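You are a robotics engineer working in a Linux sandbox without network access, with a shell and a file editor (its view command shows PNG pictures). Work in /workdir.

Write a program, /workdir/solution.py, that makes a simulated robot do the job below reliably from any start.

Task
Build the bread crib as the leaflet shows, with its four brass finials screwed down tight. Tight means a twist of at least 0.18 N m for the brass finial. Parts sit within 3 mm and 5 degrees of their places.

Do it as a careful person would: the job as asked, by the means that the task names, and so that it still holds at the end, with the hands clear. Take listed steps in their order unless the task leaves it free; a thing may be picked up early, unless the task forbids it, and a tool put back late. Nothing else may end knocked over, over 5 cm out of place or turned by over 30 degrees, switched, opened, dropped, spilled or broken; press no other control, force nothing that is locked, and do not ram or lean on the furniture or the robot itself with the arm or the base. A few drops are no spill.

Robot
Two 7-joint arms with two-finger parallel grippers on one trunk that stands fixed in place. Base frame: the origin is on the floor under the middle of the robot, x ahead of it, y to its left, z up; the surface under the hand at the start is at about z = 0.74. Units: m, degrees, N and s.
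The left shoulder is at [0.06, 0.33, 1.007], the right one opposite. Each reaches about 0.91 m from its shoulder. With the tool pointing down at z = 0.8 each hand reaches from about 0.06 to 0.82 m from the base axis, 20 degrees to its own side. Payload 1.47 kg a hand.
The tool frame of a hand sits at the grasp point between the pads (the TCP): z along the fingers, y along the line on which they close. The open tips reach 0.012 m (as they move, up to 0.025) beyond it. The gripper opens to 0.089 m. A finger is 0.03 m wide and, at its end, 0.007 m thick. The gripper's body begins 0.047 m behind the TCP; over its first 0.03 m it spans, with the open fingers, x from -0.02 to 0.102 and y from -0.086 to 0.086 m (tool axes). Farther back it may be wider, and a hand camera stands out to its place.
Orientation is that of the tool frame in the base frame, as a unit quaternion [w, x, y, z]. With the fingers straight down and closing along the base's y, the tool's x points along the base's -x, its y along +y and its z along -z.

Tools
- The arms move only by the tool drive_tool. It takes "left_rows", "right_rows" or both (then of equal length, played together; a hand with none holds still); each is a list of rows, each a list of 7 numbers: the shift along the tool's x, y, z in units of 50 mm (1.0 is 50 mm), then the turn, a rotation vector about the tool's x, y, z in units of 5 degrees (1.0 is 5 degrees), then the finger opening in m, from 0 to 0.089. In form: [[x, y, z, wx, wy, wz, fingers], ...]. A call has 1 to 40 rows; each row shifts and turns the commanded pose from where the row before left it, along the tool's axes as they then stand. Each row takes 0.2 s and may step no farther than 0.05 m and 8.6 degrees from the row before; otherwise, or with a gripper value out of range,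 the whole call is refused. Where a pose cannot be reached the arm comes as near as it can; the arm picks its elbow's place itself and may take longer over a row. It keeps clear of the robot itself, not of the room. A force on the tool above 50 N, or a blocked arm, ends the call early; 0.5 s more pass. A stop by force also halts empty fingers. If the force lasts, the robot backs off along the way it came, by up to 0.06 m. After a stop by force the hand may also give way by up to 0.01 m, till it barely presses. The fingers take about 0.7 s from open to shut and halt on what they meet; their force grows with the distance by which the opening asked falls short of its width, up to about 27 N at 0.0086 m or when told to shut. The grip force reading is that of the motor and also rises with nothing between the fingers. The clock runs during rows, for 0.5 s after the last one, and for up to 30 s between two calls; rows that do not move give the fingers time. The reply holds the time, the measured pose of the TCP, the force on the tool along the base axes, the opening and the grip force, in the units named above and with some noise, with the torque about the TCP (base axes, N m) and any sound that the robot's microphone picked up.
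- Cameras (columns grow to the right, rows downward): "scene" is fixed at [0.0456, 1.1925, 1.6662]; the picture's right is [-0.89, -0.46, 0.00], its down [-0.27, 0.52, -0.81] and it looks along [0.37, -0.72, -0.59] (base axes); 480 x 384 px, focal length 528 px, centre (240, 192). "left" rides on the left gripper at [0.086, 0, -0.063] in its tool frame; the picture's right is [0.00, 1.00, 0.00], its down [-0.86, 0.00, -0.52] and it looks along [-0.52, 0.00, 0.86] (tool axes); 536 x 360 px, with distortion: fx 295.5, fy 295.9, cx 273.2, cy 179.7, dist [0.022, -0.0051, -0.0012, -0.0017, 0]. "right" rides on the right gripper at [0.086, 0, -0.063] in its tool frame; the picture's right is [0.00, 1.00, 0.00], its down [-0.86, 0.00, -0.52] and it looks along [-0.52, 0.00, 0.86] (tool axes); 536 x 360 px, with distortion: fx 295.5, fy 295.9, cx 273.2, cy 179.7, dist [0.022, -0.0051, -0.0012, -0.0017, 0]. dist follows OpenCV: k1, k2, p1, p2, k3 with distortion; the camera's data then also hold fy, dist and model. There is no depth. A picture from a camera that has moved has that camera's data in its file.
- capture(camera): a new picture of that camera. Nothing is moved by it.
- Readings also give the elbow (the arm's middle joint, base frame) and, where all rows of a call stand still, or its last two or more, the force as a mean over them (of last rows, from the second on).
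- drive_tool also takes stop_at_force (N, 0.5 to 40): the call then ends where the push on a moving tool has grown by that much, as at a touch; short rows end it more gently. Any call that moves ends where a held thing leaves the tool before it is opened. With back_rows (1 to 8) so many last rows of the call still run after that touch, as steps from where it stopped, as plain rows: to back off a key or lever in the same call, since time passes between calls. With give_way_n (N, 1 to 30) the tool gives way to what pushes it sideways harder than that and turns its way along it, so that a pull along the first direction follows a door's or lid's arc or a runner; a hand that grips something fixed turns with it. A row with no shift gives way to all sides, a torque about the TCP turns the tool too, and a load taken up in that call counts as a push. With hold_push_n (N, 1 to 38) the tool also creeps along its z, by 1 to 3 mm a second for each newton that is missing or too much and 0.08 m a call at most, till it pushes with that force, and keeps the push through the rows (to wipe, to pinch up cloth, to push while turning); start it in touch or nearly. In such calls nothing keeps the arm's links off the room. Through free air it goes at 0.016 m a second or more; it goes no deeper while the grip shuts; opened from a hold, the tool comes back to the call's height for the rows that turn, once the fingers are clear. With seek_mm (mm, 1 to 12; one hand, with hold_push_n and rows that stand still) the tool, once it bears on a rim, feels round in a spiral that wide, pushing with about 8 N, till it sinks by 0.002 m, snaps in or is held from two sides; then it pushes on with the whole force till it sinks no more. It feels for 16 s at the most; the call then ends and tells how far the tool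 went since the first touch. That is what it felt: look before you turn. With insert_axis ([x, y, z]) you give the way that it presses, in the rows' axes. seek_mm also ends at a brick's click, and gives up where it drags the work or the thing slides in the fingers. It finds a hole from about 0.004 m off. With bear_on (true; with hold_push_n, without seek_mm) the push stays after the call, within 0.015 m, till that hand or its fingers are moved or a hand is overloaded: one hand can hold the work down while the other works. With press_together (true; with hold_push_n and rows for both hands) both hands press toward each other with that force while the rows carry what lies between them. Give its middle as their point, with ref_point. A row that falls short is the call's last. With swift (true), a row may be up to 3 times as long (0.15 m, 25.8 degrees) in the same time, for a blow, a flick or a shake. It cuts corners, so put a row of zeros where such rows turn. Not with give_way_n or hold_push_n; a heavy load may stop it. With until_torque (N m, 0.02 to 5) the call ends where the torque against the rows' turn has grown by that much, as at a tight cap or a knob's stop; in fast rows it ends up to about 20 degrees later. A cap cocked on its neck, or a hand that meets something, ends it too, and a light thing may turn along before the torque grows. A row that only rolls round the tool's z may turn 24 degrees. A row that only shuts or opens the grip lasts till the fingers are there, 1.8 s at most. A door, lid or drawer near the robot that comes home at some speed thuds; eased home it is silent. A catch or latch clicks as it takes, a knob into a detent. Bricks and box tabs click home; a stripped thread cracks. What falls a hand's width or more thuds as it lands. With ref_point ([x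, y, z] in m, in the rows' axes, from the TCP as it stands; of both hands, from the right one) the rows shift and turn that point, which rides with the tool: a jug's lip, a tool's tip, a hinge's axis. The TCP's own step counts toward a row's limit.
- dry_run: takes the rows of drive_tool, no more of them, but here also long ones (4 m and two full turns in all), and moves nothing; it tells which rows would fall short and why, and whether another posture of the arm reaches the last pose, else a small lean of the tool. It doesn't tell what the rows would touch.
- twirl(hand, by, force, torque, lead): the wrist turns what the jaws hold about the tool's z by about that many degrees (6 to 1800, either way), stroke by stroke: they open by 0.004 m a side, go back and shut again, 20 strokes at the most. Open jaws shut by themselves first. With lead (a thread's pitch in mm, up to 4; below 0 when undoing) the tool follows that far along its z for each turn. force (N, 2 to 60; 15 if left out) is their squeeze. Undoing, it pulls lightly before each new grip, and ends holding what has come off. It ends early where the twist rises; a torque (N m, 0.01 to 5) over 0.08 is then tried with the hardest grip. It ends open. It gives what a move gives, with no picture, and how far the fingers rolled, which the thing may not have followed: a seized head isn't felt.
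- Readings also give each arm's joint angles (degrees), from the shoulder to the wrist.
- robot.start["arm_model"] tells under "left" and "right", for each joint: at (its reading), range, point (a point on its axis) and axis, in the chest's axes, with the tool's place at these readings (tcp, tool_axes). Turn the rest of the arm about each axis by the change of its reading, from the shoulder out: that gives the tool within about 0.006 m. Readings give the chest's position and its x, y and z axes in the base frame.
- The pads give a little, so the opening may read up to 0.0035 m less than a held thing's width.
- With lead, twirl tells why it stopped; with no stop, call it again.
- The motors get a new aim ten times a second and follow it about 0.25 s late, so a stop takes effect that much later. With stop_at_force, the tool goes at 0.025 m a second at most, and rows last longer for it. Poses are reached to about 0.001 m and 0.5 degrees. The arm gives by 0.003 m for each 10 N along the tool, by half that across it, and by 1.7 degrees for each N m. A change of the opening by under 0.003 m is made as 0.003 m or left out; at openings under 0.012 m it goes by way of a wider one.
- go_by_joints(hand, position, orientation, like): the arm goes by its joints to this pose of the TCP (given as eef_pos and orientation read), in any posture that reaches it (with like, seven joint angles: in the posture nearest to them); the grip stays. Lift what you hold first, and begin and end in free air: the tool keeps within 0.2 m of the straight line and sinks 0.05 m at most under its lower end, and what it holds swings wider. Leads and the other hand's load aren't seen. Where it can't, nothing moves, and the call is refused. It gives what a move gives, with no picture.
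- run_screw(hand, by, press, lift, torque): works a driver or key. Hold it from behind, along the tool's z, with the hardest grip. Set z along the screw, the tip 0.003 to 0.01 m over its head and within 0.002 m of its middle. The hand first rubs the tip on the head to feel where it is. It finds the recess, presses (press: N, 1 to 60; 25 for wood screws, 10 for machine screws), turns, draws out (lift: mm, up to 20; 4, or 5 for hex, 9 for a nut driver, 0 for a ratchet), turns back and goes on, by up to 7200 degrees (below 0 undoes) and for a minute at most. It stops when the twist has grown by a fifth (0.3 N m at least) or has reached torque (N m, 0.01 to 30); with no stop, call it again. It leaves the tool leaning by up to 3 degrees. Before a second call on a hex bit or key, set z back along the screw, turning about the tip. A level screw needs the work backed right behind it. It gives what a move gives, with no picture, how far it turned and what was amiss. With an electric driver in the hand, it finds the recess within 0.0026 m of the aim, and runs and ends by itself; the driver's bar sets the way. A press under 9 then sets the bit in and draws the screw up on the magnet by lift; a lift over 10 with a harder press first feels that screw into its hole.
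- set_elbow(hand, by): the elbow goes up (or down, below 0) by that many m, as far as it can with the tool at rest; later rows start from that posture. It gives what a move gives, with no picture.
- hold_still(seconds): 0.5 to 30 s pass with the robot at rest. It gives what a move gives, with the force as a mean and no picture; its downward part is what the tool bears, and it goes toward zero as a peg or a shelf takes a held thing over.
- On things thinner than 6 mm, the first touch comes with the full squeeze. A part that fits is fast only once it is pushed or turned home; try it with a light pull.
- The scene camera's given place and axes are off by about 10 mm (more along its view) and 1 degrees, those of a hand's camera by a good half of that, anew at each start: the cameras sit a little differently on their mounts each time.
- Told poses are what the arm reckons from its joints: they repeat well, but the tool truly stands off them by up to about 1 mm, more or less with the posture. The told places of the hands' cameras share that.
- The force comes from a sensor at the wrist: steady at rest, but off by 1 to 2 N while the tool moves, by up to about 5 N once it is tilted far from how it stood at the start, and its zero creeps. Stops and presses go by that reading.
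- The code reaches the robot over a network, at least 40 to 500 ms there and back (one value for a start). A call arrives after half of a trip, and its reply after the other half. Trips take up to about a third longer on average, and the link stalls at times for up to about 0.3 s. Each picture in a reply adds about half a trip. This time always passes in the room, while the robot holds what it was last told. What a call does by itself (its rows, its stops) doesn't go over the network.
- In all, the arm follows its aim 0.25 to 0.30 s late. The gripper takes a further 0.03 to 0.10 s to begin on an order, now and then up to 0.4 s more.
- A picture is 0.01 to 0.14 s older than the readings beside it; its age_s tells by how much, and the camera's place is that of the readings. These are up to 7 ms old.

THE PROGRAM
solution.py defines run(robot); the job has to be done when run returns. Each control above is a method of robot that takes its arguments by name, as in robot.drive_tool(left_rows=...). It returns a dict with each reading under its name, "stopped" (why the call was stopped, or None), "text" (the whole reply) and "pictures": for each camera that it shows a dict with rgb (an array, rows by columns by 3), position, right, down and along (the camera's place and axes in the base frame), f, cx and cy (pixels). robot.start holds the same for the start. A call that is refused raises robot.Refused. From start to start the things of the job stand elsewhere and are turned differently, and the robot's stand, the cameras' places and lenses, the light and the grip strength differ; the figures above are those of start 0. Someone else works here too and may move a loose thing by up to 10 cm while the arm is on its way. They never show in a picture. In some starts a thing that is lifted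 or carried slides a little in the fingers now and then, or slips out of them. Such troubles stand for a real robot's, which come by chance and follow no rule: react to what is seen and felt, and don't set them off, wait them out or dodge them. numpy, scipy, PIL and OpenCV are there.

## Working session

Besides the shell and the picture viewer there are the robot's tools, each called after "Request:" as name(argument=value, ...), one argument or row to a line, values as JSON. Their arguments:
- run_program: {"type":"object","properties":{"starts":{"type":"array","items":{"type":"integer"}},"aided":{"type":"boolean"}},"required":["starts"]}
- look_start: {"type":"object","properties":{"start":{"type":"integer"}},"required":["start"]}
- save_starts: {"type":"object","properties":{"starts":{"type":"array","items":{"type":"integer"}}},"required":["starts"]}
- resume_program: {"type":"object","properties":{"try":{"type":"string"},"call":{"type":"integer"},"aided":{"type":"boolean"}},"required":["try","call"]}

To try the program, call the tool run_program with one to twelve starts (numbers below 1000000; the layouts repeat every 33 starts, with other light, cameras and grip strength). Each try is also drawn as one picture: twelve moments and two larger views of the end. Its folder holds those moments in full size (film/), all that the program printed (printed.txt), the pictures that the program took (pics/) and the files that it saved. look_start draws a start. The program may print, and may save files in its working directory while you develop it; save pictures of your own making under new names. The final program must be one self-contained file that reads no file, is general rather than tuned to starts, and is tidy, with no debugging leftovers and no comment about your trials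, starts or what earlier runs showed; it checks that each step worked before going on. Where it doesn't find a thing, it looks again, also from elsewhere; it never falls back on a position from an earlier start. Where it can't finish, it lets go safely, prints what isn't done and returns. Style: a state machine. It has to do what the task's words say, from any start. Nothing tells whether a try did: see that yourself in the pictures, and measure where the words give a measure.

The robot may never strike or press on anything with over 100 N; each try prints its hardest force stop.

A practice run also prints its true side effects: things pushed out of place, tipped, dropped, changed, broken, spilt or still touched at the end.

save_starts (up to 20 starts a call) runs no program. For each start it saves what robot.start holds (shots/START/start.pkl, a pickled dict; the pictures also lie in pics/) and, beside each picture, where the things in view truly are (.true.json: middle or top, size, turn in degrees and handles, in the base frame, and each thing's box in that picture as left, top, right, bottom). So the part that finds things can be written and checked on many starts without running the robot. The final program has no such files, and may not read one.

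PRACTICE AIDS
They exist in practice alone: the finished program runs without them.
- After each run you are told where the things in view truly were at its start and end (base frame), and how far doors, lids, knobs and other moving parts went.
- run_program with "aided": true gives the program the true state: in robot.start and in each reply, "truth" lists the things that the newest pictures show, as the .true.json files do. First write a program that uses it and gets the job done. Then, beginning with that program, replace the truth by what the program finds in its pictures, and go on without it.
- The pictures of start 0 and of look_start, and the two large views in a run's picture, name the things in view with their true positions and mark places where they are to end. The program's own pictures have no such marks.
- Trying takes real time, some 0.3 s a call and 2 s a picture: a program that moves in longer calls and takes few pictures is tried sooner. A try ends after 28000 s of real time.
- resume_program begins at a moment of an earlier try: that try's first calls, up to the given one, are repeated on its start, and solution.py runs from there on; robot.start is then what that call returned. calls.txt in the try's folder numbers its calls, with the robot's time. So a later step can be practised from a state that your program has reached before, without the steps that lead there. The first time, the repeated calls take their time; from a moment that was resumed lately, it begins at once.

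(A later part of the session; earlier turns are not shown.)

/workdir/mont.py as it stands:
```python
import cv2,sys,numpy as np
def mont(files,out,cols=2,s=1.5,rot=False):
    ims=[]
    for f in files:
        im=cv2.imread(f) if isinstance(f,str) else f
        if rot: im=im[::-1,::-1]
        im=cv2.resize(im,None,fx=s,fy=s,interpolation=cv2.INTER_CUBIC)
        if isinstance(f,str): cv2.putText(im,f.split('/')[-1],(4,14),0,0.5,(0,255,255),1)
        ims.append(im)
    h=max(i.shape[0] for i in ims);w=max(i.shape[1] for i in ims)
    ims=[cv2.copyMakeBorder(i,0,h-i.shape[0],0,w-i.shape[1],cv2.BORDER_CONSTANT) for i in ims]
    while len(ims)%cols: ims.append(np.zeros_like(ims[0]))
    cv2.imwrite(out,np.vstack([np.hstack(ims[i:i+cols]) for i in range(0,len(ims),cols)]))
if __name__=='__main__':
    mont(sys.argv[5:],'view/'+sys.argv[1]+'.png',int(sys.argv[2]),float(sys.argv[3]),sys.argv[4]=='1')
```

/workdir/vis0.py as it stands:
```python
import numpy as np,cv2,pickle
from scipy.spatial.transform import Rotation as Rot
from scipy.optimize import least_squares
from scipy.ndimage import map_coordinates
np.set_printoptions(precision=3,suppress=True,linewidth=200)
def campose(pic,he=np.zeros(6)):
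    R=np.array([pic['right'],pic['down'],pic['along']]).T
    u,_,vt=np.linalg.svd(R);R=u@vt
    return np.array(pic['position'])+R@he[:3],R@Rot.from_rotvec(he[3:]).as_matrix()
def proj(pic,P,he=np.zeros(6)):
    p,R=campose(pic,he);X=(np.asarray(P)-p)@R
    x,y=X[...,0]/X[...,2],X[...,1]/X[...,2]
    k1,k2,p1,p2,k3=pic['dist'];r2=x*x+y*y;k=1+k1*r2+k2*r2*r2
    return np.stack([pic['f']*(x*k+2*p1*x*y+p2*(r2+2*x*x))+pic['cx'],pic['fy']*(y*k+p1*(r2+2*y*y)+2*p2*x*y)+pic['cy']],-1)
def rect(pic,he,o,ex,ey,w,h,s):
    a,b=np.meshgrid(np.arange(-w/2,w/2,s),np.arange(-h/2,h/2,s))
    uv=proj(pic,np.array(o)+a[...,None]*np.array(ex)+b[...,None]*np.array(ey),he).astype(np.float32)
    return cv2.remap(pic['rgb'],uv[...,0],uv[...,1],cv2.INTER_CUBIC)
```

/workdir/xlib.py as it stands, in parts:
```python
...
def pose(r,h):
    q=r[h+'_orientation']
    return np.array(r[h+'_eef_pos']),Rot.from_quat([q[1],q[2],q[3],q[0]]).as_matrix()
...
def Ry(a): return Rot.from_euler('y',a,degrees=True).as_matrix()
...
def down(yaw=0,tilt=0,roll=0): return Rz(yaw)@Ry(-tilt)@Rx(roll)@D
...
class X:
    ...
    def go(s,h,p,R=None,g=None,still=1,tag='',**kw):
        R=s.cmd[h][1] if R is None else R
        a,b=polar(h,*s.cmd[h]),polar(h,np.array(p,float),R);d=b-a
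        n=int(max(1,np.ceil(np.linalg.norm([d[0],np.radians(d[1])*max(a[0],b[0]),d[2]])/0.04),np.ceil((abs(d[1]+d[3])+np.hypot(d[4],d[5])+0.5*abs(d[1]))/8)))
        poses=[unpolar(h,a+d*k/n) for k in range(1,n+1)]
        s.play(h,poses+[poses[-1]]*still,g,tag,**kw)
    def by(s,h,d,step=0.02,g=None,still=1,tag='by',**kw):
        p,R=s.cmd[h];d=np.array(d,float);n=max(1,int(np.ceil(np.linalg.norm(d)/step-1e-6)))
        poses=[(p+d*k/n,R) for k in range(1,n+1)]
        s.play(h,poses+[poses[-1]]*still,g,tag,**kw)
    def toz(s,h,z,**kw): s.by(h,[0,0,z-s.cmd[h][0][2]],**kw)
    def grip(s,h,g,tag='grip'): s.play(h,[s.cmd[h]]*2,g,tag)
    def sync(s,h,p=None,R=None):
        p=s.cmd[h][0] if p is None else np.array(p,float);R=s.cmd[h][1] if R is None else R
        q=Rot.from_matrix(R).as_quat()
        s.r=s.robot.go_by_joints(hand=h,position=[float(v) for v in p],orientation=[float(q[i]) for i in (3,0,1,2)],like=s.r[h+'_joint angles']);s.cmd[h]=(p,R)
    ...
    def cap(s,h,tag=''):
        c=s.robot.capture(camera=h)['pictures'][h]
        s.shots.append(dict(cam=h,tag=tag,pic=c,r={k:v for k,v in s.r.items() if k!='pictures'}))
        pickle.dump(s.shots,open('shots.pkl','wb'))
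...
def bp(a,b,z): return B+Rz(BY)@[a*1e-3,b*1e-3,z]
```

Request:
run_program(
  starts=[0],
)

```text
start 0: the program ran to its end; ended at 279 s after 169 calls; force stops 0; side effects: none; picture: runs/006_start0/film.png
truly, at the start (base frame, m): crib base middle [0.442, 0.164, 0.807], turned -179.0 degrees; ash spindle middle [0.564, 0.499, 0.804], turned -90.0 degrees; ash spindle middle [0.564, 0.453, 0.804], turned -90.0 degrees; ash spindle middle [0.564, 0.407, 0.804], turned -90.0 degrees; ash spindle middle [0.564, 0.361, 0.804], turned -90.0 degrees; ash spindle middle [0.616, 0.499, 0.804], turned -90.0 degrees; ash spindle middle [0.616, 0.453, 0.804], turned -90.0 degrees; ash spindle middle [0.616, 0.407, 0.804], turned -90.0 degrees; ash spindle middle [0.616, 0.361, 0.804], turned -90.0 degrees; turned post middle [0.587, -0.206, 0.782], turned -158.0 degrees; turned post middle [0.632, -0.002, 0.782], turned 61.0 degrees; turned post middle [0.549, -0.358, 0.782], turned -52.0 degrees; turned post middle [0.622, 0.143, 0.782], turned 107.0 degrees; long rail middle [0.753, 0.54, 0.748], turned 109.0 degrees; short rail middle [0.783, 0.153, 0.748], turned 86.0 degrees; long rail middle [0.709, 0.187, 0.748], turned -85.0 degrees
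truly, at the end (base frame, m): crib base middle [0.442, 0.164, 0.807], turned -179.0 degrees; ash spindle middle [0.495, 0.113, 0.804], turned -90.0 degrees; ash spindle middle [0.443, 0.112, 0.804], turned -89.0 degrees; ash spindle middle [0.391, 0.111, 0.804], turned -90.0 degrees; ash spindle middle [0.338, 0.163, 0.804], turned -90.0 degrees; ash spindle middle [0.493, 0.217, 0.804], turned -90.0 degrees; ash spindle middle [0.442, 0.216, 0.804], turned -90.0 degrees; ash spindle middle [0.39, 0.215, 0.804], turned -90.0 degrees; ash spindle middle [0.546, 0.165, 0.804], turned -89.0 degrees; turned post middle [0.587, -0.206, 0.782], turned -158.0 degrees; turned post middle [0.632, -0.002, 0.782], turned 61.0 degrees; turned post middle [0.549, -0.358, 0.782], turned -52.0 degrees; turned post middle [0.622, 0.143, 0.782], turned 107.0 degrees; long rail middle [0.753, 0.54, 0.748], turned 109.0 degrees; long rail middle [0.709, 0.187, 0.748], turned -85.0 degrees; short rail middle [0.721, -0.179, 0.748], turned 67.0 degrees
 ] F [-0.4, 0.1, 1.5] T [-0.02, -0.02, 0.0] w 0.0116 26.1 ["stopped in row 20 (left hand): the force on the tool changed by as much as was asked; the commanded pose now lies on the row's line, as far along as the tool got"]
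push   l 208.9 [0.3913 0.2144 0.8598] e [ 1.1 -0.5 -0.1] [-0.2  0.2 -0. ] F [-3.1, 0.3, 11.7] T [0.03, 0.24, 0.0] w 0.0116 26.9 
grip   l 210.6 [0.3917 0.2147 0.8597] e [ 0.4  0.3 -0.1] [ 0.2  0.  -0. ] F [-0.1, 0.1, -0.2] T [-0.02, -0.04, -0.01] w 0.0296 0.1 
up     l 212.1 [0.3895 0.2154 0.9043] e [-1.8  1.  -5.5] [ 0.2  0.  -0. ] F [0.1, 0.1, -0.2] T [-0.02, -0.01, -0.01] w 0.0296 0.0 
grip   l 223.3 [0.6161 0.4527 0.8597] e [ 0.1 -0.3 -0.3] [-0.2  0.   0. ] F [0.0, 0.1, 0.0] T [-0.03, -0.01, -0.01] w 0.0116 26.5 
lift   l 225.1 [0.616  0.4529 0.9001] e [-0.  -0.1  0.1] [-0.2  0.   0. ] F [0.0, 0.1, -0.1] T [-0.02, -0.01, -0.01] w 0.0116 26.9 
in     l 236.9 [0.4421 0.2159 0.8597] e [ 0.1 -0.2  4.7] [-0.1  0.1  0. ] F [0.0, 0.0, -0.3] T [-0.02, -0.01, -0.01] w 0.0116 26.7 ["stopped in row 20 (left hand): the force on the tool changed by as much as was asked; the commanded pose now lies on the row's line, as far along as the tool got"]
push   l 238.9 [0.443  0.215  0.8595] e [ 0.9 -0.9 -0.2] [0. 0. 0.] F [-2.9, 0.5, 11.8] T [0.04, 0.27, 0.0] w 0.0116 26.6 
grip   l 241.1 [0.4423 0.2153 0.8594] e [-0.7  0.3 -0.1] [ 0.1  0.1 -0. ] F [0.1, 0.1, -0.1] T [-0.03, 0.0, -0.01] w 0.0296 0.1 
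up     l 242.6 [0.4419 0.2163 0.9035] e [-1.1  1.3 -6. ] [0. 0. 0.] F [-0.1, 0.1, -0.1] T [-0.03, -0.03, -0.01] w 0.0296 0.0 
grip   l 253.4 [0.6159 0.4989 0.86  ] e [-0.1 -0.1  0. ] [ 0.1 -0.1  0. ] F [-0.1, -0.1, 0.1] T [0.0, -0.04, -0.01] w 0.0116 27.1 
lift   l 255.2 [0.6154 0.4989 0.9002] e [-0.6 -0.1  0.2] [ 0.1 -0.1  0. ] F [0.0, -0.1, -0.4] T [0.0, -0.03, -0.01] w 0.0116 26.8 
in     l 267.0 [0.4943 0.2165 0.8601] e [ 0.3 -0.2  5.1] [0.  0.2 0. ] F [-0.1, 0.0, 0.2] T [0.0, -0.01, -0.01] w 0.0116 26.8 ["stopped in row 20 (left hand): the force on the tool changed by as much as was asked; the commanded pose now lies on the row's line, as far along as the tool got"]
push   l 268.9 [0.4953 0.2163 0.8601] e [ 1.  -0.2  0. ] [-0.1  0.1 -0.2] F [-3.5, 0.3, 12.2] T [0.0, 0.28, -0.01] w 0.0116 27.4 
grip   l 270.7 [0.4957 0.2166 0.86  ] e [ 0.4  0.3 -0.1] [ 0.1 -0.1  0.2] F [0.0, -0.1, -0.3] T [-0.01, -0.02, -0.02] w 0.0296 0.0 
up     l 272.2 [0.494  0.2166 0.9031] e [-1.3  0.3 -7. ] [ 0.  -0.2  0.2] F [0.0, -0.2, -0.1] T [0.0, -0.03, -0.02] w 0.0296 0.0
```

```bash
cd /workdir; cut -c1-260 runs/006_start0/printed.txt | grep -v "^up\|^lift" | sed 's/e \[/[/; s/  */ /g' | head -56
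```

```text
grip l 13.7 [0.564 0.3608 0.8601] [-0. -0.2 0.1] [ 0.2 -0.2 0.2] F [-0.1, 0.1, 0.1] T [-0.02, -0.01, 0.0] w 0.0116 26.7 
in l 24.2 [0.3389 0.1629 0.882 ] [0.2 0.1 0. ] [0. 0.2 0. ] F [0.1, 0.2, 0.0] T [-0.03, 0.01, 0.0] w 0.0116 26.9 
in l 25.6 [0.339 0.1628 0.8783] [ 0.3 0. -0.7] [0. 0.2 0. ] F [-0.2, 0.1, 0.0] T [-0.01, -0.02, 0.01] w 0.0116 27.0 
in l 26.9 [0.3391 0.1626 0.8758] [ 0.4 -0.2 -0.2] [0. 0.2 0. ] F [0.0, 0.0, -0.1] T [0.0, -0.01, 0.0] w 0.0116 26.7 
in l 28.2 [0.339 0.1629 0.873 ] [0.3 0.1 0. ] [0. 0.2 0. ] F [0.1, -0.1, 0.0] T [0.01, 0.02, 0.0] w 0.0116 26.9 
in l 29.5 [0.3389 0.1627 0.8696] [ 0.2 -0.1 -0.4] [0. 0.2 0. ] F [0.0, 0.0, 0.0] T [0.0, 0.01, 0.0] w 0.0116 27.6 
in l 30.9 [0.3391 0.1627 0.8668] [ 0.4 -0.1 -0.2] [0. 0.2 0. ] F [-0.1, -0.1, 0.0] T [0.01, -0.01, 0.0] w 0.0116 26.8 
in l 32.2 [0.3388 0.1627 0.864 ] [ 0.1 -0.1 0. ] [0. 0.2 0. ] F [0.2, 0.0, -0.1] T [0.01, 0.02, 0.0] w 0.0116 26.3 
in l 33.6 [0.3388 0.1623 0.8605] [ 0.1 -0.5 -0.5] [0. 0.2 0. ] F [0.1, -0.2, 0.0] T [0.03, 0.01, 0.0] w 0.0116 27.4 
in l 34.9 [0.339 0.162 0.8602] [ 0.3 -0.8 2.2] [0.1 0.2 0. ] F [-1.3, 0.7, 4.6] T [0.07, 0.12, 0.01] w 0.0116 26.8 
push l 36.8 [0.3401 0.1619 0.8602] [ 1.4 -0.9 2.2] [-0.1 0.4 0. ] F [-3.7, 1.0, 12.8] T [0.07, 0.31, 0.0] w 0.0116 26.1 
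grip l 38.6 [0.3398 0.162 0.86 ] [-0.3 0.1 -0.2] [ 0.1 0.1 -0. ] F [0.0, 0.0, 0.0] T [0.01, -0.01, 0.0] w 0.0296 0.1 
grip l 51.4 [0.564 0.4073 0.86 ] [-0. 0.3 0. ] [-0.1 -0.1 0. ] F [0.1, 0.1, 0.1] T [-0.02, 0.03, 0.0] w 0.0116 26.9 
in l 62.1 [0.3916 0.1118 0.8823] [0.2 0.3 0.3] [-0.1 0.1 0. ] F [0.0, 0.1, -0.1] T [-0.01, 0.0, 0.01] w 0.0116 26.9 
in l 63.5 [0.3916 0.1117 0.8786] [ 0.2 0.2 -0.4] [-0.2 0.1 0. ] F [0.2, 0.1, -0.1] T [-0.01, 0.02, 0.0] w 0.0116 27.5 
in l 64.8 [0.3909 0.111 0.8757] [-0.5 -0.5 -0.3] [-0.1 0.1 0. ] F [0.2, 0.2, -0.3] T [0.0, 0.04, 0.01] w 0.0116 26.7 
in l 66.1 [0.3911 0.1113 0.8721] [-0.3 -0.2 -0.9] [-0.1 0.2 0. ] F [0.1, 0.0, -0.1] T [0.01, 0.02, 0.01] w 0.0116 26.7 
in l 67.5 [0.3913 0.1112 0.87 ] [-0.1 -0.3 0. ] [-0.1 0.1 0. ] F [0.0, 0.0, -0.1] T [0.0, -0.01, 0.01] w 0.0116 27.0 
in l 68.8 [0.3915 0.1109 0.8668] [ 0.1 -0.6 -0.2] [-0.1 0.1 0. ] F [0.1, 0.0, 0.1] T [-0.01, 0.0, 0.01] w 0.0116 26.3 
in l 70.1 [0.3909 0.1119 0.8635] [-0.5 0.4 -0.5] [-0.2 0.2 0. ] F [0.0, -0.4, -0.2] T [-0.05, 0.01, 0.0] w 0.0116 27.0 
in l 71.5 [0.3916 0.1114 0.8613] [ 0.2 -0.1 0.3] [-0.2 0.1 0. ] F [-0.1, 0.2, 1.7] T [0.0, 0.03, 0.01] w 0.0116 27.1 
in l 72.8 [0.3919 0.1112 0.8613] [ 0.5 -0.3 3.3] [-0.1 0.2 0. ] F [-1.1, 0.9, 6.4] T [0.05, 0.13, 0.01] w 0.0116 26.6 
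push l 74.8 [0.3925 0.1104 0.8612] [ 1.1 -1.1 3.2] [-0.3 0.2 0. ] F [-2.2, 0.7, 11.6] T [0.05, 0.29, 0.02] w 0.0116 27.2 
grip l 76.5 [0.3921 0.1106 0.8612] [-0.4 0.2 0. ] [ 0.2 0.1 -0. ] F [0.2, 0.1, 0.0] T [-0.02, 0.02, 0.01] w 0.0296 0.1 
grip l 89.6 [0.5637 0.4526 0.8597] [-0.3 -0.4 -0.3] [ 0.2 -0. 0. ] F [0.3, -0.2, 0.2] T [0.02, 0.02, 0.01] w 0.0116 27.3 
in l 100.0 [0.4449 0.1127 0.882 ] [0. 0.6 0. ] [ 0.2 -0. 0. ] F [0.0, 0.0, -0.1] T [0.0, -0.01, 0.01] w 0.0116 26.9 
in l 101.3 [0.4447 0.1125 0.8785] [-0.2 0.4 -0.5] [0.1 0.1 0. ] F [0.3, 0.0, 0.0] T [0.01, 0.03, 0.01] w 0.0116 26.9 
in l 102.6 [0.4447 0.1126 0.8755] [-0.2 0.5 -0.5] [0.1 0.1 0. ] F [-0.1, -0.2, 0.0] T [0.01, 0.03, 0.0] w 0.0116 26.9 
in l 104.0 [0.4443 0.1121 0.8731] [-0.6 -0. 0.1] [0.1 0.2 0. ] F [-1.1, -0.1, 1.5] T [-0.04, 0.13, 0.0] w 0.0116 27.2 
in l 105.3 [0.4441 0.1124 0.8699] [-0.8 0.3 -0.1] [0.2 0.2 0. ] F [-0.6, 0.0, -0.5] T [-0.01, 0.06, 0.01] w 0.0116 27.1 
in l 106.7 [0.4443 0.1119 0.8668] [-0.6 -0.2 -0.2] [0.2 0.2 0. ] F [-1.0, 0.3, 0.3] T [0.01, 0.13, 0.01] w 0.0116 27.5 
in l 108.0 [0.4448 0.1121 0.8643] [-0.1 -0. 0.3] [0.1 0.4 0. ] F [-1.9, -0.3, 0.7] T [-0.03, 0.21, 0.01] w 0.0116 26.8 
in l 109.4 [0.4441 0.1124 0.8615] [-0.8 0.3 0.5] [0.2 0.2 0. ] F [-1.1, -0.1, 0.5] T [-0.01, 0.12, 0.01] w 0.0116 27.3 
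in l 110.7 [0.4444 0.1119 0.8597] [-0.5 -0.2 1.7] [0.2 0.4 0. ] F [-2.5, 0.8, 4.5] T [0.05, 0.22, 0.02] w 0.0116 27.1 
push l 112.7 [0.4452 0.1108 0.8594] [ 0.3 -1.3 1.4] [-0.1 0.2 -0.2] F [-3.7, 0.1, 11.0] T [-0.03, 0.35, 0.01] w 0.0121 27.0 
grip l 114.4 [0.4452 0.111 0.8594] [0. 0.2 0. ] [0.1 0.2 0.2] F [0.0, 0.0, 0.1] T [-0.02, -0.01, 0.01] w 0.0296 0.0 
grip l 127.5 [0.5641 0.4991 0.8601] [0.1 0.1 0.1] [ 0.2 -0. 0. ] F [0.2, 0.0, -0.1] T [0.0, 0.01, 0.0] w 0.0116 26.5 
in l 138.2 [0.4957 0.1143 0.8816] [ 0.4 0. -0.4] [ 0.2 -0. 0. ] F [0.3, -0.1, 0.1] T [0.01, 0.03, 0.02] w 0.0116 27.1 
in l 139.5 [0.4958 0.1143 0.8783] [ 0.5 0. -0.7] [0.2 0.1 0. ] F [0.2, 0.0, 0.1] T [-0.01, 0.02, 0.01] w 0.0116 26.3 
in l 140.9 [0.4957 0.1142 0.8753] [ 0.4 -0.1 -0.7] [ 0.2 -0. 0. ] F [-0.1, -0.2, 0.3] T [-0.02, -0.04, 0.01] w 0.0116 26.9 
in l 142.2 [0.4956 0.1141 0.8736] [ 0.3 -0.2 0.6] [0.1 0.1 0. ] F [-0.1, -0.7, 1.1] T [-0.06, 0.02, 0.0] w 0.0116 26.8 
in l 143.6 [0.4954 0.1142 0.8699] [ 0.1 -0.1 -0.1] [0.2 0.1 0. ] F [0.1, -0.1, 0.1] T [-0.04, 0.0, 0.01] w 0.0116 27.1 
in l 144.9 [0.4953 0.1143 0.8667] [-0. 0. -0.3] [0.2 0.1 0. ] F [0.1, -0.2, -0.1] T [0.0, 0.0, 0.01] w 0.0116 26.7 
in l 146.2 [0.4952 0.1143 0.8632] [-0.1 0. -0.8] [0.2 0.1 0. ] F [0.0, 0.0, 0.0] T [-0.01, -0.02, 0.01] w 0.0116 26.6 
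in l 147.6 [0.4954 0.1141 0.8609] [ 0.1 -0.2 -0.1] [ 0.2 -0. 0. ] F [0.0, 0.1, 0.1] T [-0.02, -0.01, 0.01] w 0.0116 27.2 
in l 148.9 [0.4955 0.1136 0.8599] [ 0.2 -0.7 1.9] [ 0.2 0.1 -0.2] F [-1.3, 0.4, 3.8] T [0.03, 0.06, 0.01] w 0.0116 26.9 
push l 150.9 [0.4962 0.1129 0.86 ] [ 0.9 -1.4 2. ] [ 0.1 0.1 -0.2] F [-3.2, 0.7, 11.9] T [0.05, 0.26, 0.01] w 0.0116 26.0 
grip l 152.6 [0.4958 0.113 0.86 ] [-0.4 0.1 0. ] [ 0.2 0.1 -0. ] F [0.2, 0.1, 0.0] T [-0.02, 0.0, 0.01] w 0.0296 0.2 
grip l 164.9 [0.6158 0.3608 0.86 ] [-0.2 -0.2 0. ] [-0.2 0. -0.2] F [0.1, 0.1, 0.2] T [-0.03, 0.0, -0.01] w 0.0116 27.1 
in l 177.7 [0.5468 0.1651 0.8609] [ 0.1 -0.3 5.9] [-0.2 0. -0.2] F [-0.1, 0.1, 0.0] T [0.0, 0.03, 0.0] w 0.0116 27.4 ["stopped in row 19 (left hand): the force on the tool changed by as much as was asked; the commanded pose now lies on the row's line,
push l 179.6 [0.5479 0.1645 0.8609] [ 1.1 -0.6 0. ] [0. 0. 0.] F [-3.0, 0.8, 11.4] T [0.04, 0.27, 0.01] w 0.0121 27.7 
grip l 181.4 [0.5481 0.165 0.8609] [0.2 0.5 0. ] [0.1 0.1 0.2] F [0.1, -0.1, 0.0] T [0.0, 0.0, -0.01] w 0.0296 0.1 
grip l 193.3 [0.6159 0.4071 0.8598] [-0.1 0.1 -0.2] [-0.1 0.1 0. ] F [0.0, 0.0, 0.0] T [-0.02, -0.02, -0.01] w 0.0116 26.7 
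in l 206.9 [0.3902 0.2149 0.8599] [ 0.1 -0.5 4.9] [-0.1 0.1 0. ] F [-0.4, 0.1, 1.5] T [-0.02, -0.02, 0.0] w 0.0116 26.1 ["stopped in row 20 (left hand): the force on the tool changed by as much as was asked; the commanded pose now lies on the row's li
push l 208.9 [0.3913 0.2144 0.8598] [ 1.1 -0.5 -0.1] [-0.2 0.2 -0. ] F [-3.1, 0.3, 11.7] T [0.03, 0.24, 0.0] w 0.0116 26.9 
grip l 210.6 [0.3917 0.2147 0.8597] [ 0.4 0.3 -0.1] [ 0.2 0. -0. ] F [-0.1, 0.1, -0.2] T [-0.02, -0.04, -0.01] w 0.0296 0.1 
```

```bash
cd /workdir; grep "^up" runs/006_start0/printed.txt | cut -c1-90 | head -3; cat > e.py <<'E'
def run(robot):
    x=X(robot)
    x.go('left',[0.59,0.43,1.02]);x.go('left',[0.3,0.6,1.05],down(90))
    h='right'
    posts=[(0.587,-0.206),(0.632,-0.002),(0.549,-0.358),(0.622,0.143)]
    rods=[(-104,52),(-104,-52),(104,52),(104,-52)]
    for k,(s,r) in enumerate(zip(posts,rods)):
        yaw=-90 if k<3 else -170
        x.go(h,[*s,1.0],down(yaw),g=0.046);x.toz(h,0.87,tag='');x.sync(h)
        if k<1: x.cap(h,'pre')
        x.toz(h,0.828,tag='');x.grip(h,0.0)
        x.by(h,[0,0,0.04],step=0.01,tag='');x.toz(h,1.0,tag='')
        off=[(0,0),(0,0),(1.5,0),(0,1.5)][k]
        x.go(h,bp(r[0]+off[0],r[1]+off[1],1.0),down(-135 if r[0]*r[1]>0 else -45));x.toz(h,0.975,tag='');x.sync(h)
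        x.cap(h,'held')
        x.by(h,[0,0,-0.025],step=0.0015,tag='in',stop_at_force=5)
        if not x.r['stopped']:
            x.by(h,[0,0,-0.03],step=0.005,tag='in',stop_at_force=5)
            x.by(h,[0,0,-0.06],step=0.005,tag='in',stop_at_force=5)
            x.by(h,[0,0,-0.018],step=0.0015,tag='in',stop_at_force=5)
        x.grip(h,0.04);x.by(h,[0,0,0.08],tag='up');x.sync(h)
        x.cap(h,'after');x.toz(h,1.0,tag='')
    # short rail and finial shown to the other camera
    x.go(h,[0.721,-0.179,0.9],down(-113),g=0.045);x.sync(h);x.cap(h,'pre');x.toz(h,0.768,tag='');x.cap(h,'pre');x.grip(h,0.0);x.cap(h,'gripped')
    x.by(h,[0,0,0.03],step=0.01);x.cap(h,'held');x.toz(h,0.9,tag='');x.go(h,[0.55,-0.2,1.1]);
    x.go(h,[0.5,-0.12,1.1],down(-90,0)@Ry(70),tag='show');x.cap('scene')
    x.go('left',[0.45,0.3,1.1],down(90));x.go('left',[0.5,0.05,1.04],down(-90+360,0)@Ry(0),tag='l')
    x.go('left',[0.5,0.05,1.04],down(-90,50),tag='l');x.cap('left','under');x.cap('scene')
E
cat xlib.py e.py > solution.py; python3 - <<'E'
from xlib import *
print((down(-90,0)@Ry(70))[:,2],(down(-90,0)@Ry(70))[:,0], down(-90,50)[:,2],down(-90,50)[:,0])
E
```

```text
up     l 40.1 [0.3387 0.1629 0.9049] e [-1.4  1.  -5.3] [ 0.2 -0.4 -0. ] F [0.1, 0.0, 0.1]
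up     l 78.1 [0.3919 0.1114 0.9051] e [-0.6  1.  -6.1] [ 0.2  0.1 -0. ] F [0.2, -0.1, -0.
up     l 116.0 [0.4445 0.1125 0.9034] e [-0.7  1.7 -6. ] [ 0.2 -0.2  0.2] F [0.2, 0.0, 0.0
[-0.      0.9397 -0.342 ] [-0.      0.342   0.9397] [ 0.     -0.766  -0.6428] [-0.      0.6428 -0.766 ]
```

```bash
cd /workdir; sed -i 's/\[0.5,0.05,1.04\]/[0.5,0.03,1.10]/g' e.py; cat >> e.py <<'E'
    x.go('left',[0.5,0.0,1.12],down(-90,55),tag='l');x.cap('left','under')
    x.go('left',[0.5,0.03,1.10],down(-90,50),tag='l')
    x.go(h,[0.5,-0.12,1.08],down(-90,0),tag='show');x.cap('left','gripper')
    x.go(h,[0.5,-0.2,1.04],down(-90,0),tag='show');x.cap('left','gripper')
    x.go(h,[0.5,-0.2,1.04],down(-180,0),tag='show');x.cap('left','gripper')
    x.go(h,[0.5,-0.12,1.08],down(-180,0),tag='show');x.cap('left','gripper')
    x.go('left',[0.45,0.3,1.1],down(-90));x.go('left',[0.3,0.6,1.05],down(90))
    x.go(h,[0.66,-0.179,0.9],down(-113));x.toz(h,0.775,tag='');x.by(h,[0,0,-0.012],step=0.0015,stop_at_force=3);x.grip(h,0.04);x.toz(h,0.9);x.cap(h,'put')
E
cat xlib.py e.py > solution.py
```

```text
(no output)
```

Request:
resume_program(
  try="runs/006_start0",
  call=169,
)

```text
start 0: the program crashed; ended at 380 s after 53 calls; force stops 0; side effects: crib post2 is still touched; picture: runs/007_start0/film.png
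truly, at the start (base frame, m): crib base middle [0.442, 0.164, 0.807], turned -179.0 degrees; ash spindle middle [0.564, 0.499, 0.804], turned -90.0 degrees; ash spindle middle [0.564, 0.453, 0.804], turned -90.0 degrees; ash spindle middle [0.564, 0.407, 0.804], turned -90.0 degrees; ash spindle middle [0.564, 0.361, 0.804], turned -90.0 degrees; ash spindle middle [0.616, 0.499, 0.804], turned -90.0 degrees; ash spindle middle [0.616, 0.453, 0.804], turned -90.0 degrees; ash spindle middle [0.616, 0.407, 0.804], turned -90.0 degrees; ash spindle middle [0.616, 0.361, 0.804], turned -90.0 degrees; turned post middle [0.587, -0.206, 0.782], turned -158.0 degrees; turned post middle [0.632, -0.002, 0.782], turned 61.0 degrees; turned post middle [0.549, -0.358, 0.782], turned -52.0 degrees; turned post middle [0.622, 0.143, 0.782], turned 107.0 degrees; long rail middle [0.753, 0.54, 0.748], turned 109.0 degrees; short rail middle [0.783, 0.153, 0.748], turned 86.0 degrees; long rail middle [0.709, 0.187, 0.748], turned -85.0 degrees
truly, at the end (base frame, m): crib base middle [0.442, 0.164, 0.807], turned -179.0 degrees; ash spindle middle [0.495, 0.113, 0.804], turned -90.0 degrees; ash spindle middle [0.443, 0.112, 0.804], turned -89.0 degrees; ash spindle middle [0.391, 0.111, 0.804], turned -90.0 degrees; ash spindle middle [0.338, 0.163, 0.804], turned -90.0 degrees; ash spindle middle [0.494, 0.217, 0.804], turned -90.0 degrees; ash spindle middle [0.442, 0.216, 0.804], turned -90.0 degrees; ash spindle middle [0.39, 0.215, 0.804], turned -90.0 degrees; ash spindle middle [0.546, 0.165, 0.804], turned -89.0 degrees; turned post middle [0.338, 0.215, 0.806], turned -113.0 degrees; turned post middle [0.34, 0.11, 0.806], turned 16.0 degrees; turned post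 middle [0.602, 0.079, 0.929], turned -88.0 degrees; turned post middle [0.622, 0.143, 0.782], turned 107.0 degrees; long rail middle [0.753, 0.54, 0.748], turned 109.0 degrees; short rail middle [0.783, 0.153, 0.748], turned 86.0 degrees; long rail middle [0.709, 0.187, 0.748], turned -85.0 degrees
p   r 318.5 [0.3379 0.2151 0.8519] e [0. 0. 0.] [0. 0. 0.] F [0.2, 0.0, -0.2] T [0.0, 0.05, 0.0] w 0.0396 0.0 
up     r 320.2 [0.3385 0.2141 0.9321] e [ 0.6 -1.   0.2] [0.  0.1 0.1] F [0.4, -0.1, -0.2] T [0.01, 0.09, 0.0] w 0.0396 0.1 
grip   r 332.5 [ 0.6315 -0.0021  0.8282] e [-0.5 -0.1  0.2] [0.1 0.1 0.1] F [0.0, -0.3, -0.4] T [0.04, 0.02, -0.01] w 0.0257 27.3 
in     r 346.3 [0.3391 0.1113 0.9495] e [-0.3  0.5 -0.5] [-0.1 -0.   0. ] F [0.5, -0.6, -0.8] T [0.09, 0.09, 0.0] w 0.0257 26.7 
in     r 348.5 [0.3393 0.1108 0.9196] e [-0.1  0.  -0.4] [-0.1 -0.   0. ] F [0.3, -0.3, -0.4] T [0.06, 0.05, 0.0] w 0.0257 26.8 
in     r 351.8 [0.3393 0.1113 0.8595] e [-0.1  0.5 -0.5] [-0.1 -0.   0. ] F [0.2, -0.4, -0.8] T [0.07, 0.05, -0.01] w 0.0257 27.1 
in     r 354.1 [0.3395 0.1112 0.8519] e [0.1 0.4 9.9] [-0.1 -0.   0. ] F [0.4, -0.4, 0.1] T [0.05, 0.07, 0.0] w 0.0257 26.9 ["stopped in row 8 (right hand): the force on the tool changed by as much as was asked; the commanded pose now lies on the row's line, as far along as the tool got"]
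grip   r 355.4 [0.3395 0.1112 0.8519] e [0. 0. 0.] [0. 0. 0.] F [0.2, -0.3, -0.2] T [0.05, 0.05, 0.0] w 0.0396 0.1 
up     r 357.2 [0.339  0.1109 0.932 ] e [-0.5 -0.3  0.1] [0. 0. 0.] F [0.0, -0.4, -0.8] T [0.07, 0.01, 0.0] w 0.0396 0.0 
grip   r 370.4 [ 0.5493 -0.358   0.8283] e [0.3 0.  0.3] [ 0.1 -0.1 -0. ] F [0.3, -0.1, -0.4] T [0.03, 0.04, 0.0] w 0.0257 27.4 
Traceback (most recent call last):
  File "solution.py", line 73, in run
    x.go(h,bp(r[0]+off[0],r[1]+off[1],1.0),down(-135 if r[0]*r[1]>0 else -45));x.toz(h,0.975,tag='');x.sync(h)
                                                                                                     ~~~~~~^^^
  File "solution.py", line 49, in sync
    s.r=s.robot.go_by_joints(hand=h,position=[float(v) for v in p],orientation=[float(q[i]) for i in (3,0,1,2)],like=s.r[h+'_joint angles']);s.cmd[h]=(p,R)
        ~~~~~~~~~~~~~~~~~~~~^^^^^^^^^^^^^^^^^^^^^^^^^^^^^^^^^^^^^^^^^^^^^^^^^^^^^^^^^^^^^^^^^^^^^^^^^^^^^^^^^^^^^^^^^^^^^^^^^^^^^^^^^^^^^^^^
Refused: it found no way there; nothing moved
```

```bash
cd /workdir; sed -i 's/rods=\[(-104,52),(-104,-52),(104,52),(104,-52)\]/rods=[]/' e.py; cat xlib.py e.py > solution.py
```

```text
(no output)
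```

Request:
resume_program(
  try="runs/006_start0",
  call=169,
)

```text
start 0: the program ran to its end; ended at 350 s after 39 calls; force stops 0; side effects: none; picture: runs/008_start0/film.png
truly, at the start (base frame, m): crib base middle [0.442, 0.164, 0.807], turned -179.0 degrees; ash spindle middle [0.564, 0.499, 0.804], turned -90.0 degrees; ash spindle middle [0.564, 0.453, 0.804], turned -90.0 degrees; ash spindle middle [0.564, 0.407, 0.804], turned -90.0 degrees; ash spindle middle [0.564, 0.361, 0.804], turned -90.0 degrees; ash spindle middle [0.616, 0.499, 0.804], turned -90.0 degrees; ash spindle middle [0.616, 0.453, 0.804], turned -90.0 degrees; ash spindle middle [0.616, 0.407, 0.804], turned -90.0 degrees; ash spindle middle [0.616, 0.361, 0.804], turned -90.0 degrees; turned post middle [0.587, -0.206, 0.782], turned -158.0 degrees; turned post middle [0.632, -0.002, 0.782], turned 61.0 degrees; turned post middle [0.549, -0.358, 0.782], turned -52.0 degrees; turned post middle [0.622, 0.143, 0.782], turned 107.0 degrees; long rail middle [0.753, 0.54, 0.748], turned 109.0 degrees; short rail middle [0.783, 0.153, 0.748], turned 86.0 degrees; long rail middle [0.709, 0.187, 0.748], turned -85.0 degrees
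truly, at the end (base frame, m): crib base middle [0.442, 0.164, 0.807], turned -179.0 degrees; ash spindle middle [0.391, 0.111, 0.804], turned -90.0 degrees; ash spindle middle [0.338, 0.163, 0.804], turned -90.0 degrees; turned post middle [0.587, -0.206, 0.782], turned -158.0 degrees; turned post middle [0.632, -0.002, 0.782], turned 61.0 degrees; turned post middle [0.549, -0.358, 0.782], turned -52.0 degrees; turned post middle [0.622, 0.143, 0.782], turned 107.0 degrees; long rail middle [0.753, 0.54, 0.748], turned 109.0 degrees; short rail middle [0.783, 0.153, 0.748], turned 86.0 degrees; long rail middle [0.709, 0.187, 0.748], turned -85.0 degrees; short rail middle [0.66, -0.179, 0.748], turned 67.0 degrees; brass finial middle [0.451, -0.015, 0.754], turned -169.0 degrees; brass finial middle [0.494, -0.088, 0.754], turned -149.0 degrees; brass finial middle [0.474, -0.171, 0.754], turned -45.0 degrees; brass finial middle [0.595, -0.285, 0.754], turned -10.0 degrees; leaflet middle [0.928, 0.134, 0.873], turned -90.0 degrees
grip   r 294.1 [ 0.7208 -0.1794  0.7679] e [-0.2 -0.4 -0.1] [-0.  -0.2  0.2] F [0.7, 0.0, -0.4] T [0.01, 0.12, 0.0] w 0.024 27.1 
by     r 295.9 [ 0.7208 -0.179   0.7978] e [-0.2 -0.  -0.2] [-0.  -0.2  0.2] F [0.3, -0.2, -0.7] T [0.03, 0.05, 0.0] w 0.024 27.5 
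show   r 304.3 [ 0.4999 -0.1195  1.1004] e [-0.1  0.5  0.4] [-0.1 -0.2 -0.3] F [-0.5, 0.4, 0.4] T [-0.12, -0.02, -0.06] w 0.024 27.0 
l      l 313.5 [0.5011 0.0293 1.0997] e [ 1.1 -0.7 -0.3] [0.1 0.1 0.3] F [-0.2, -0.1, -0.3] T [0.0, -0.05, -0.02] w 0.0887 0.0 
l      l 315.8 [0.5005 0.029  1.1007] e [ 0.5 -1.   0.7] [-0.   0.   0.1] F [-2.6, -0.1, -0.3] T [-0.05, -0.26, 0.29] w 0.0887 0.1 
l      l 317.6 [ 0.5008 -0.0006  1.1204] e [ 0.8 -0.6  0.4] [-0.2  0.1  0. ] F [-2.8, -0.3, 0.0] T [-0.01, -0.25, 0.35] w 0.0887 0.0 
l      l 319.1 [0.5004 0.0298 1.0999] e [ 0.4 -0.2 -0.1] [-0.2  0.2  0.4] F [-2.5, -0.1, -0.3] T [-0.04, -0.25, 0.29] w 0.0887 0.0 
show   r 321.8 [ 0.5005 -0.12    1.0802] e [0.5 0.  0.2] [-0.2 -0.1 -0.2] F [0.6, -0.3, -0.7] T [0.04, 0.11, 0.01] w 0.024 27.1 
show   r 323.7 [ 0.4996 -0.1999  1.0402] e [-0.4  0.1  0.2] [ 0.  -0.   0.2] F [0.6, 0.0, -0.9] T [0.0, 0.11, 0.0] w 0.024 26.9 
show   r 327.4 [ 0.4997 -0.2001  1.0399] e [-0.3 -0.1 -0.1] [-0.   0.1 -0. ] F [0.6, -0.6, -0.8] T [0.09, 0.1, 0.0] w 0.024 27.2 
show   r 329.2 [ 0.4994 -0.1194  1.0799] e [-0.6  0.6 -0.1] [-0.   0.1  0.1] F [0.6, 0.0, -0.9] T [-0.01, 0.11, -0.01] w 0.024 27.3 
by     r 345.6 [ 0.6599 -0.1794  0.7704] e [-0.1 -0.4  7.4] [ 0.   0.  -0.2] F [0.3, 0.1, 0.3] T [0.0, 0.05, 0.0] w 0.024 26.8 ["stopped in row 6 (right hand): the force on the tool changed by as much as was asked; the commanded pose now lies on the row's line, as far along as the tool got"]
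grip   r 346.9 [ 0.6599 -0.1795  0.7704] e [ 0.  -0.1  0. ] [0. 0. 0.] F [0.2, 0.2, -0.2] T [-0.03, 0.06, 0.0] w 0.0399 0.0 
by     r 349.3 [ 0.6598 -0.1789  0.9001] e [-0.1  0.5  0.1] [0. 0. 0.] F [0.6, -0.2, -0.5] T [0.02, 0.11, -0.01] w 0.0399 0.2
```

```bash
cd /workdir; cat > sh.py <<'E'
import pickle,sys,cv2
from mont import mont
S=pickle.load(open(sys.argv[1]+'/shots.pkl','rb'))
if len(sys.argv)<3: print([(i,s['cam'][0],s['tag']) for i,s in enumerate(S)]);sys.exit()
ims=[]
for i in map(int,sys.argv[4:]):
    im=S[i]['pic']['rgb'][...,::-1].copy();cv2.putText(im,'%d %s'%(i,S[i]['tag']),(3,12),0,0.4,(0,255,255));ims.append(im)
mont(ims,'view/a.png',int(sys.argv[2]),float(sys.argv[3]))
E
python3 sh.py runs/008_start0; python3 sh.py runs/008_start0 3 1.2 2 3 5 7 8 9 10 11 6
```

```text
[(0, 'r', 'pre'), (1, 'r', 'pre'), (2, 'r', 'gripped'), (3, 'r', 'held'), (4, 's', ''), (5, 'l', 'under'), (6, 's', ''), (7, 'l', 'under'), (8, 'l', 'gripper'), (9, 'l', 'gripper'), (10, 'l', 'gripper'), (11, 'l', 'gripper'), (12, 'r', 'put')]
```

View /workdir/view/a.png

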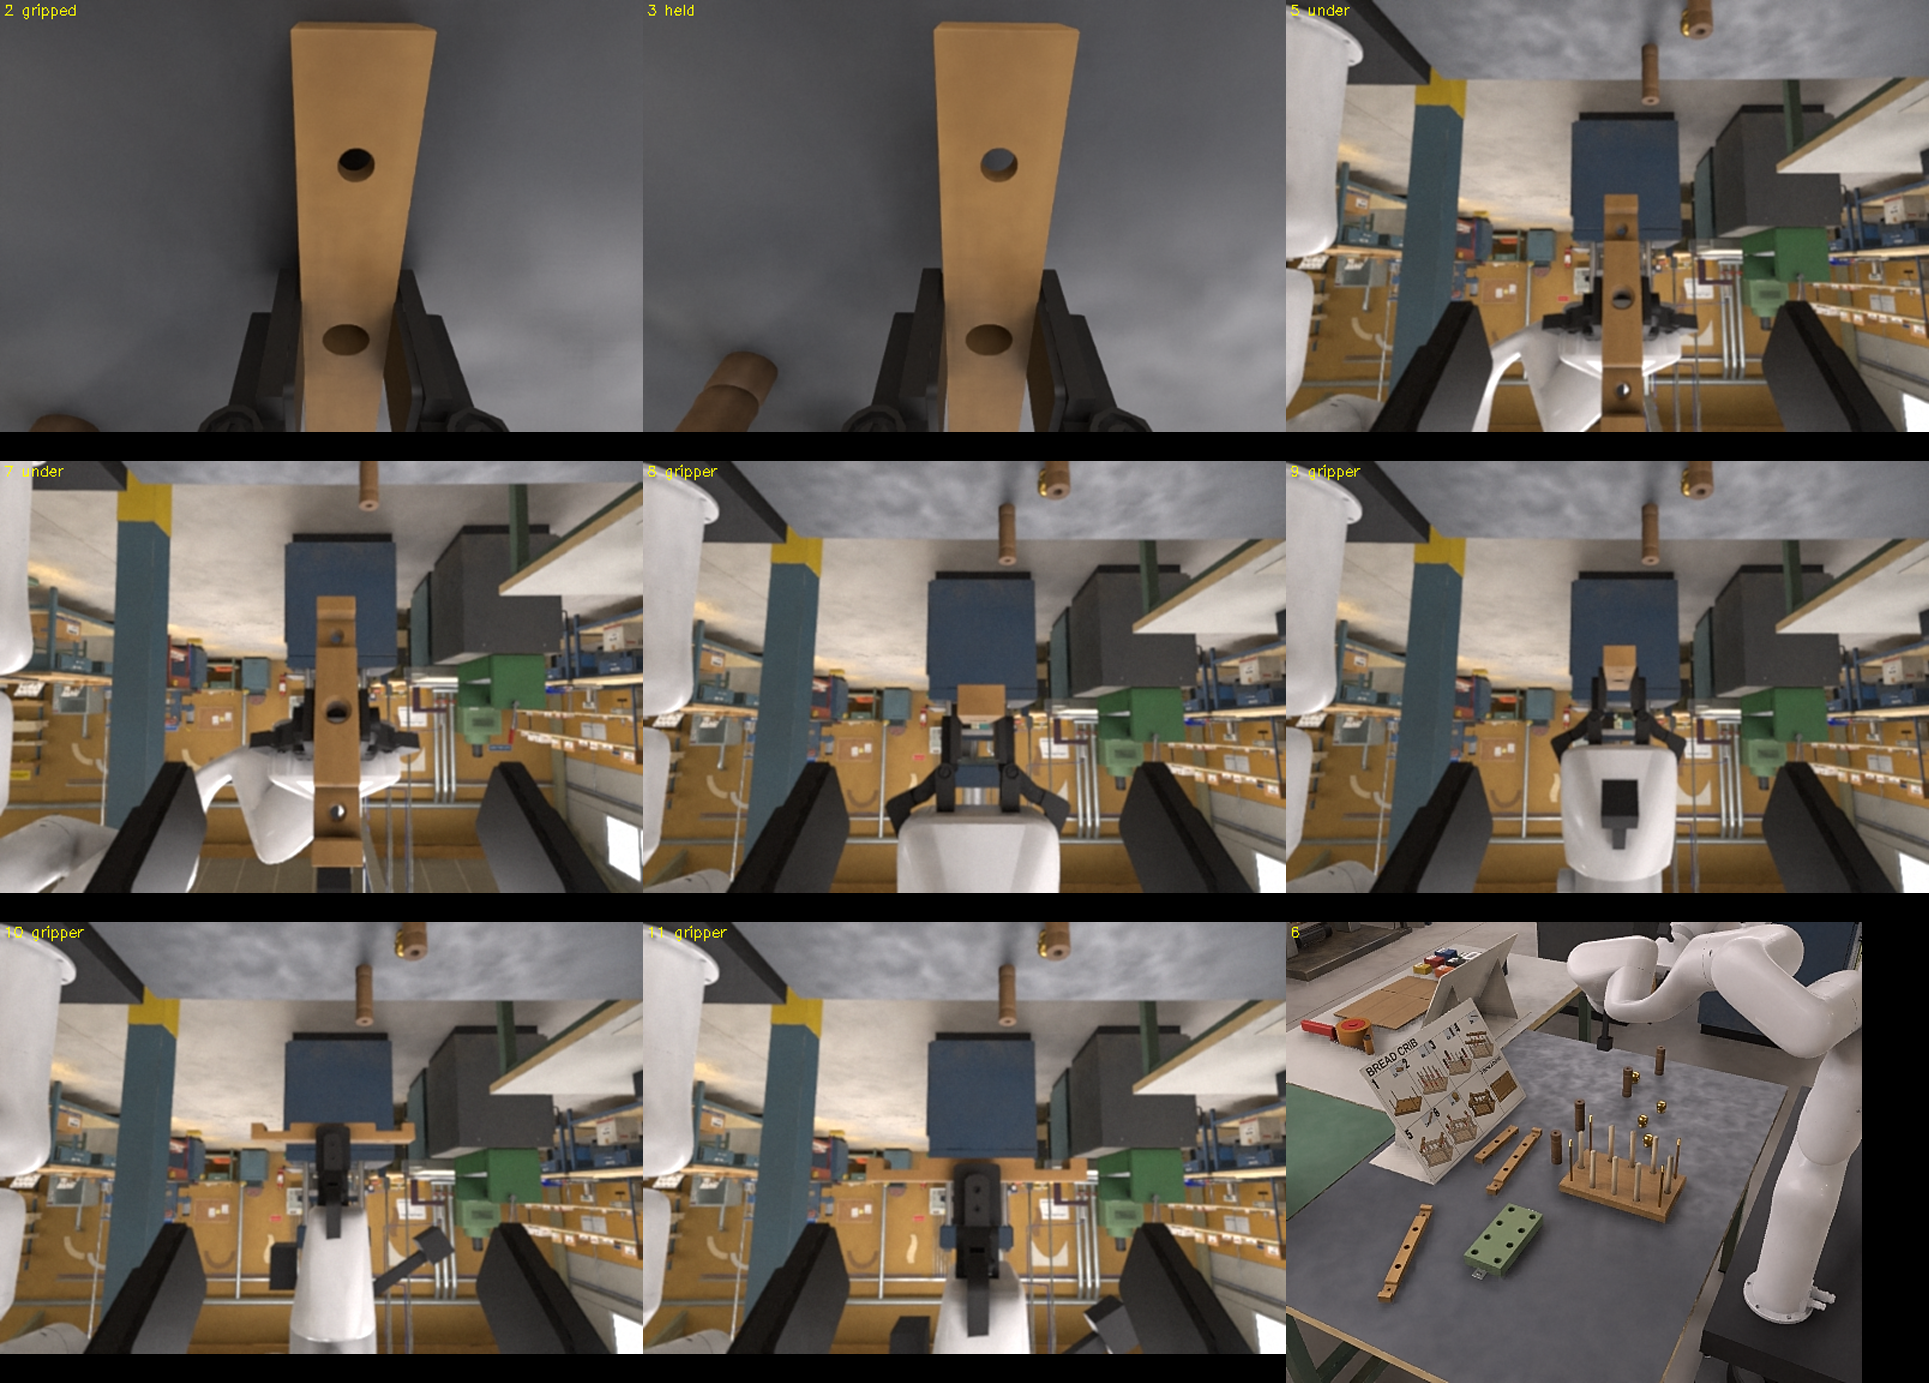

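```bash
cd /workdir; cat > t.py <<'E'
from vis0 import *
from xlib import pose
from mont import mont
he=np.load('he_left.npy')[4:10]
S=pickle.load(open('runs/008_start0/shots.pkl','rb'))
def grid(im,w,h,s,step=0.01):
    im=np.ascontiguousarray(im[...,::-1])
    for a in np.arange(-0.2,0.2,step):
        c=(0,0,255) if abs(a)<1e-6 else (0,255,255) if abs(a/step/5-round(a/step/5))<1e-6 else (0,160,0)
        u=int(round((a+w/2)/s));v=int(round((a+h/2)/s))
        o=im.copy();cv2.line(o,(u,0),(u,9999),c,1);cv2.line(o,(0,v),(9999,v),c,1);im=cv2.addWeighted(im,0.65,o,0.35,0)
    return im
ims=[]
for i,ax in((9,1),(10,0)):
    p,R=pose(S[i]['r'],'right');ims.append(grid(rect(S[i]['pic'],he,p-R[:,2]*0.05,R[:,ax],R[:,2],0.26,0.2,0.0004),0.26,0.2,0.0004))
p,R=pose(S[7]['r'],'right')
ims.append(grid(rect(S[7]['pic'],he,p+R[:,2]*0.022,R[:,0],R[:,1],0.16,0.05,0.00025),0.16,0.05,0.00025))
S=pickle.load(open('runs/004_start0/shots.pkl','rb'))
a=np.radians(109);ex=np.array([np.cos(a),np.sin(a),0]);ey=np.array([-ex[1],ex[0],0])
ims[-1]=np.vstack([ims[-1]]+[grid(rect(S[19]['pic'],he,[0.753,0.54,z]+ex*0.07,ex,ey,0.16,0.04,0.00025),0.16,0.04,0.00025) for z in(0.756,0.748)])
mont(ims,'view/a.png',3,1.0)
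E
python3 t.py
```

```text
(no output)
```

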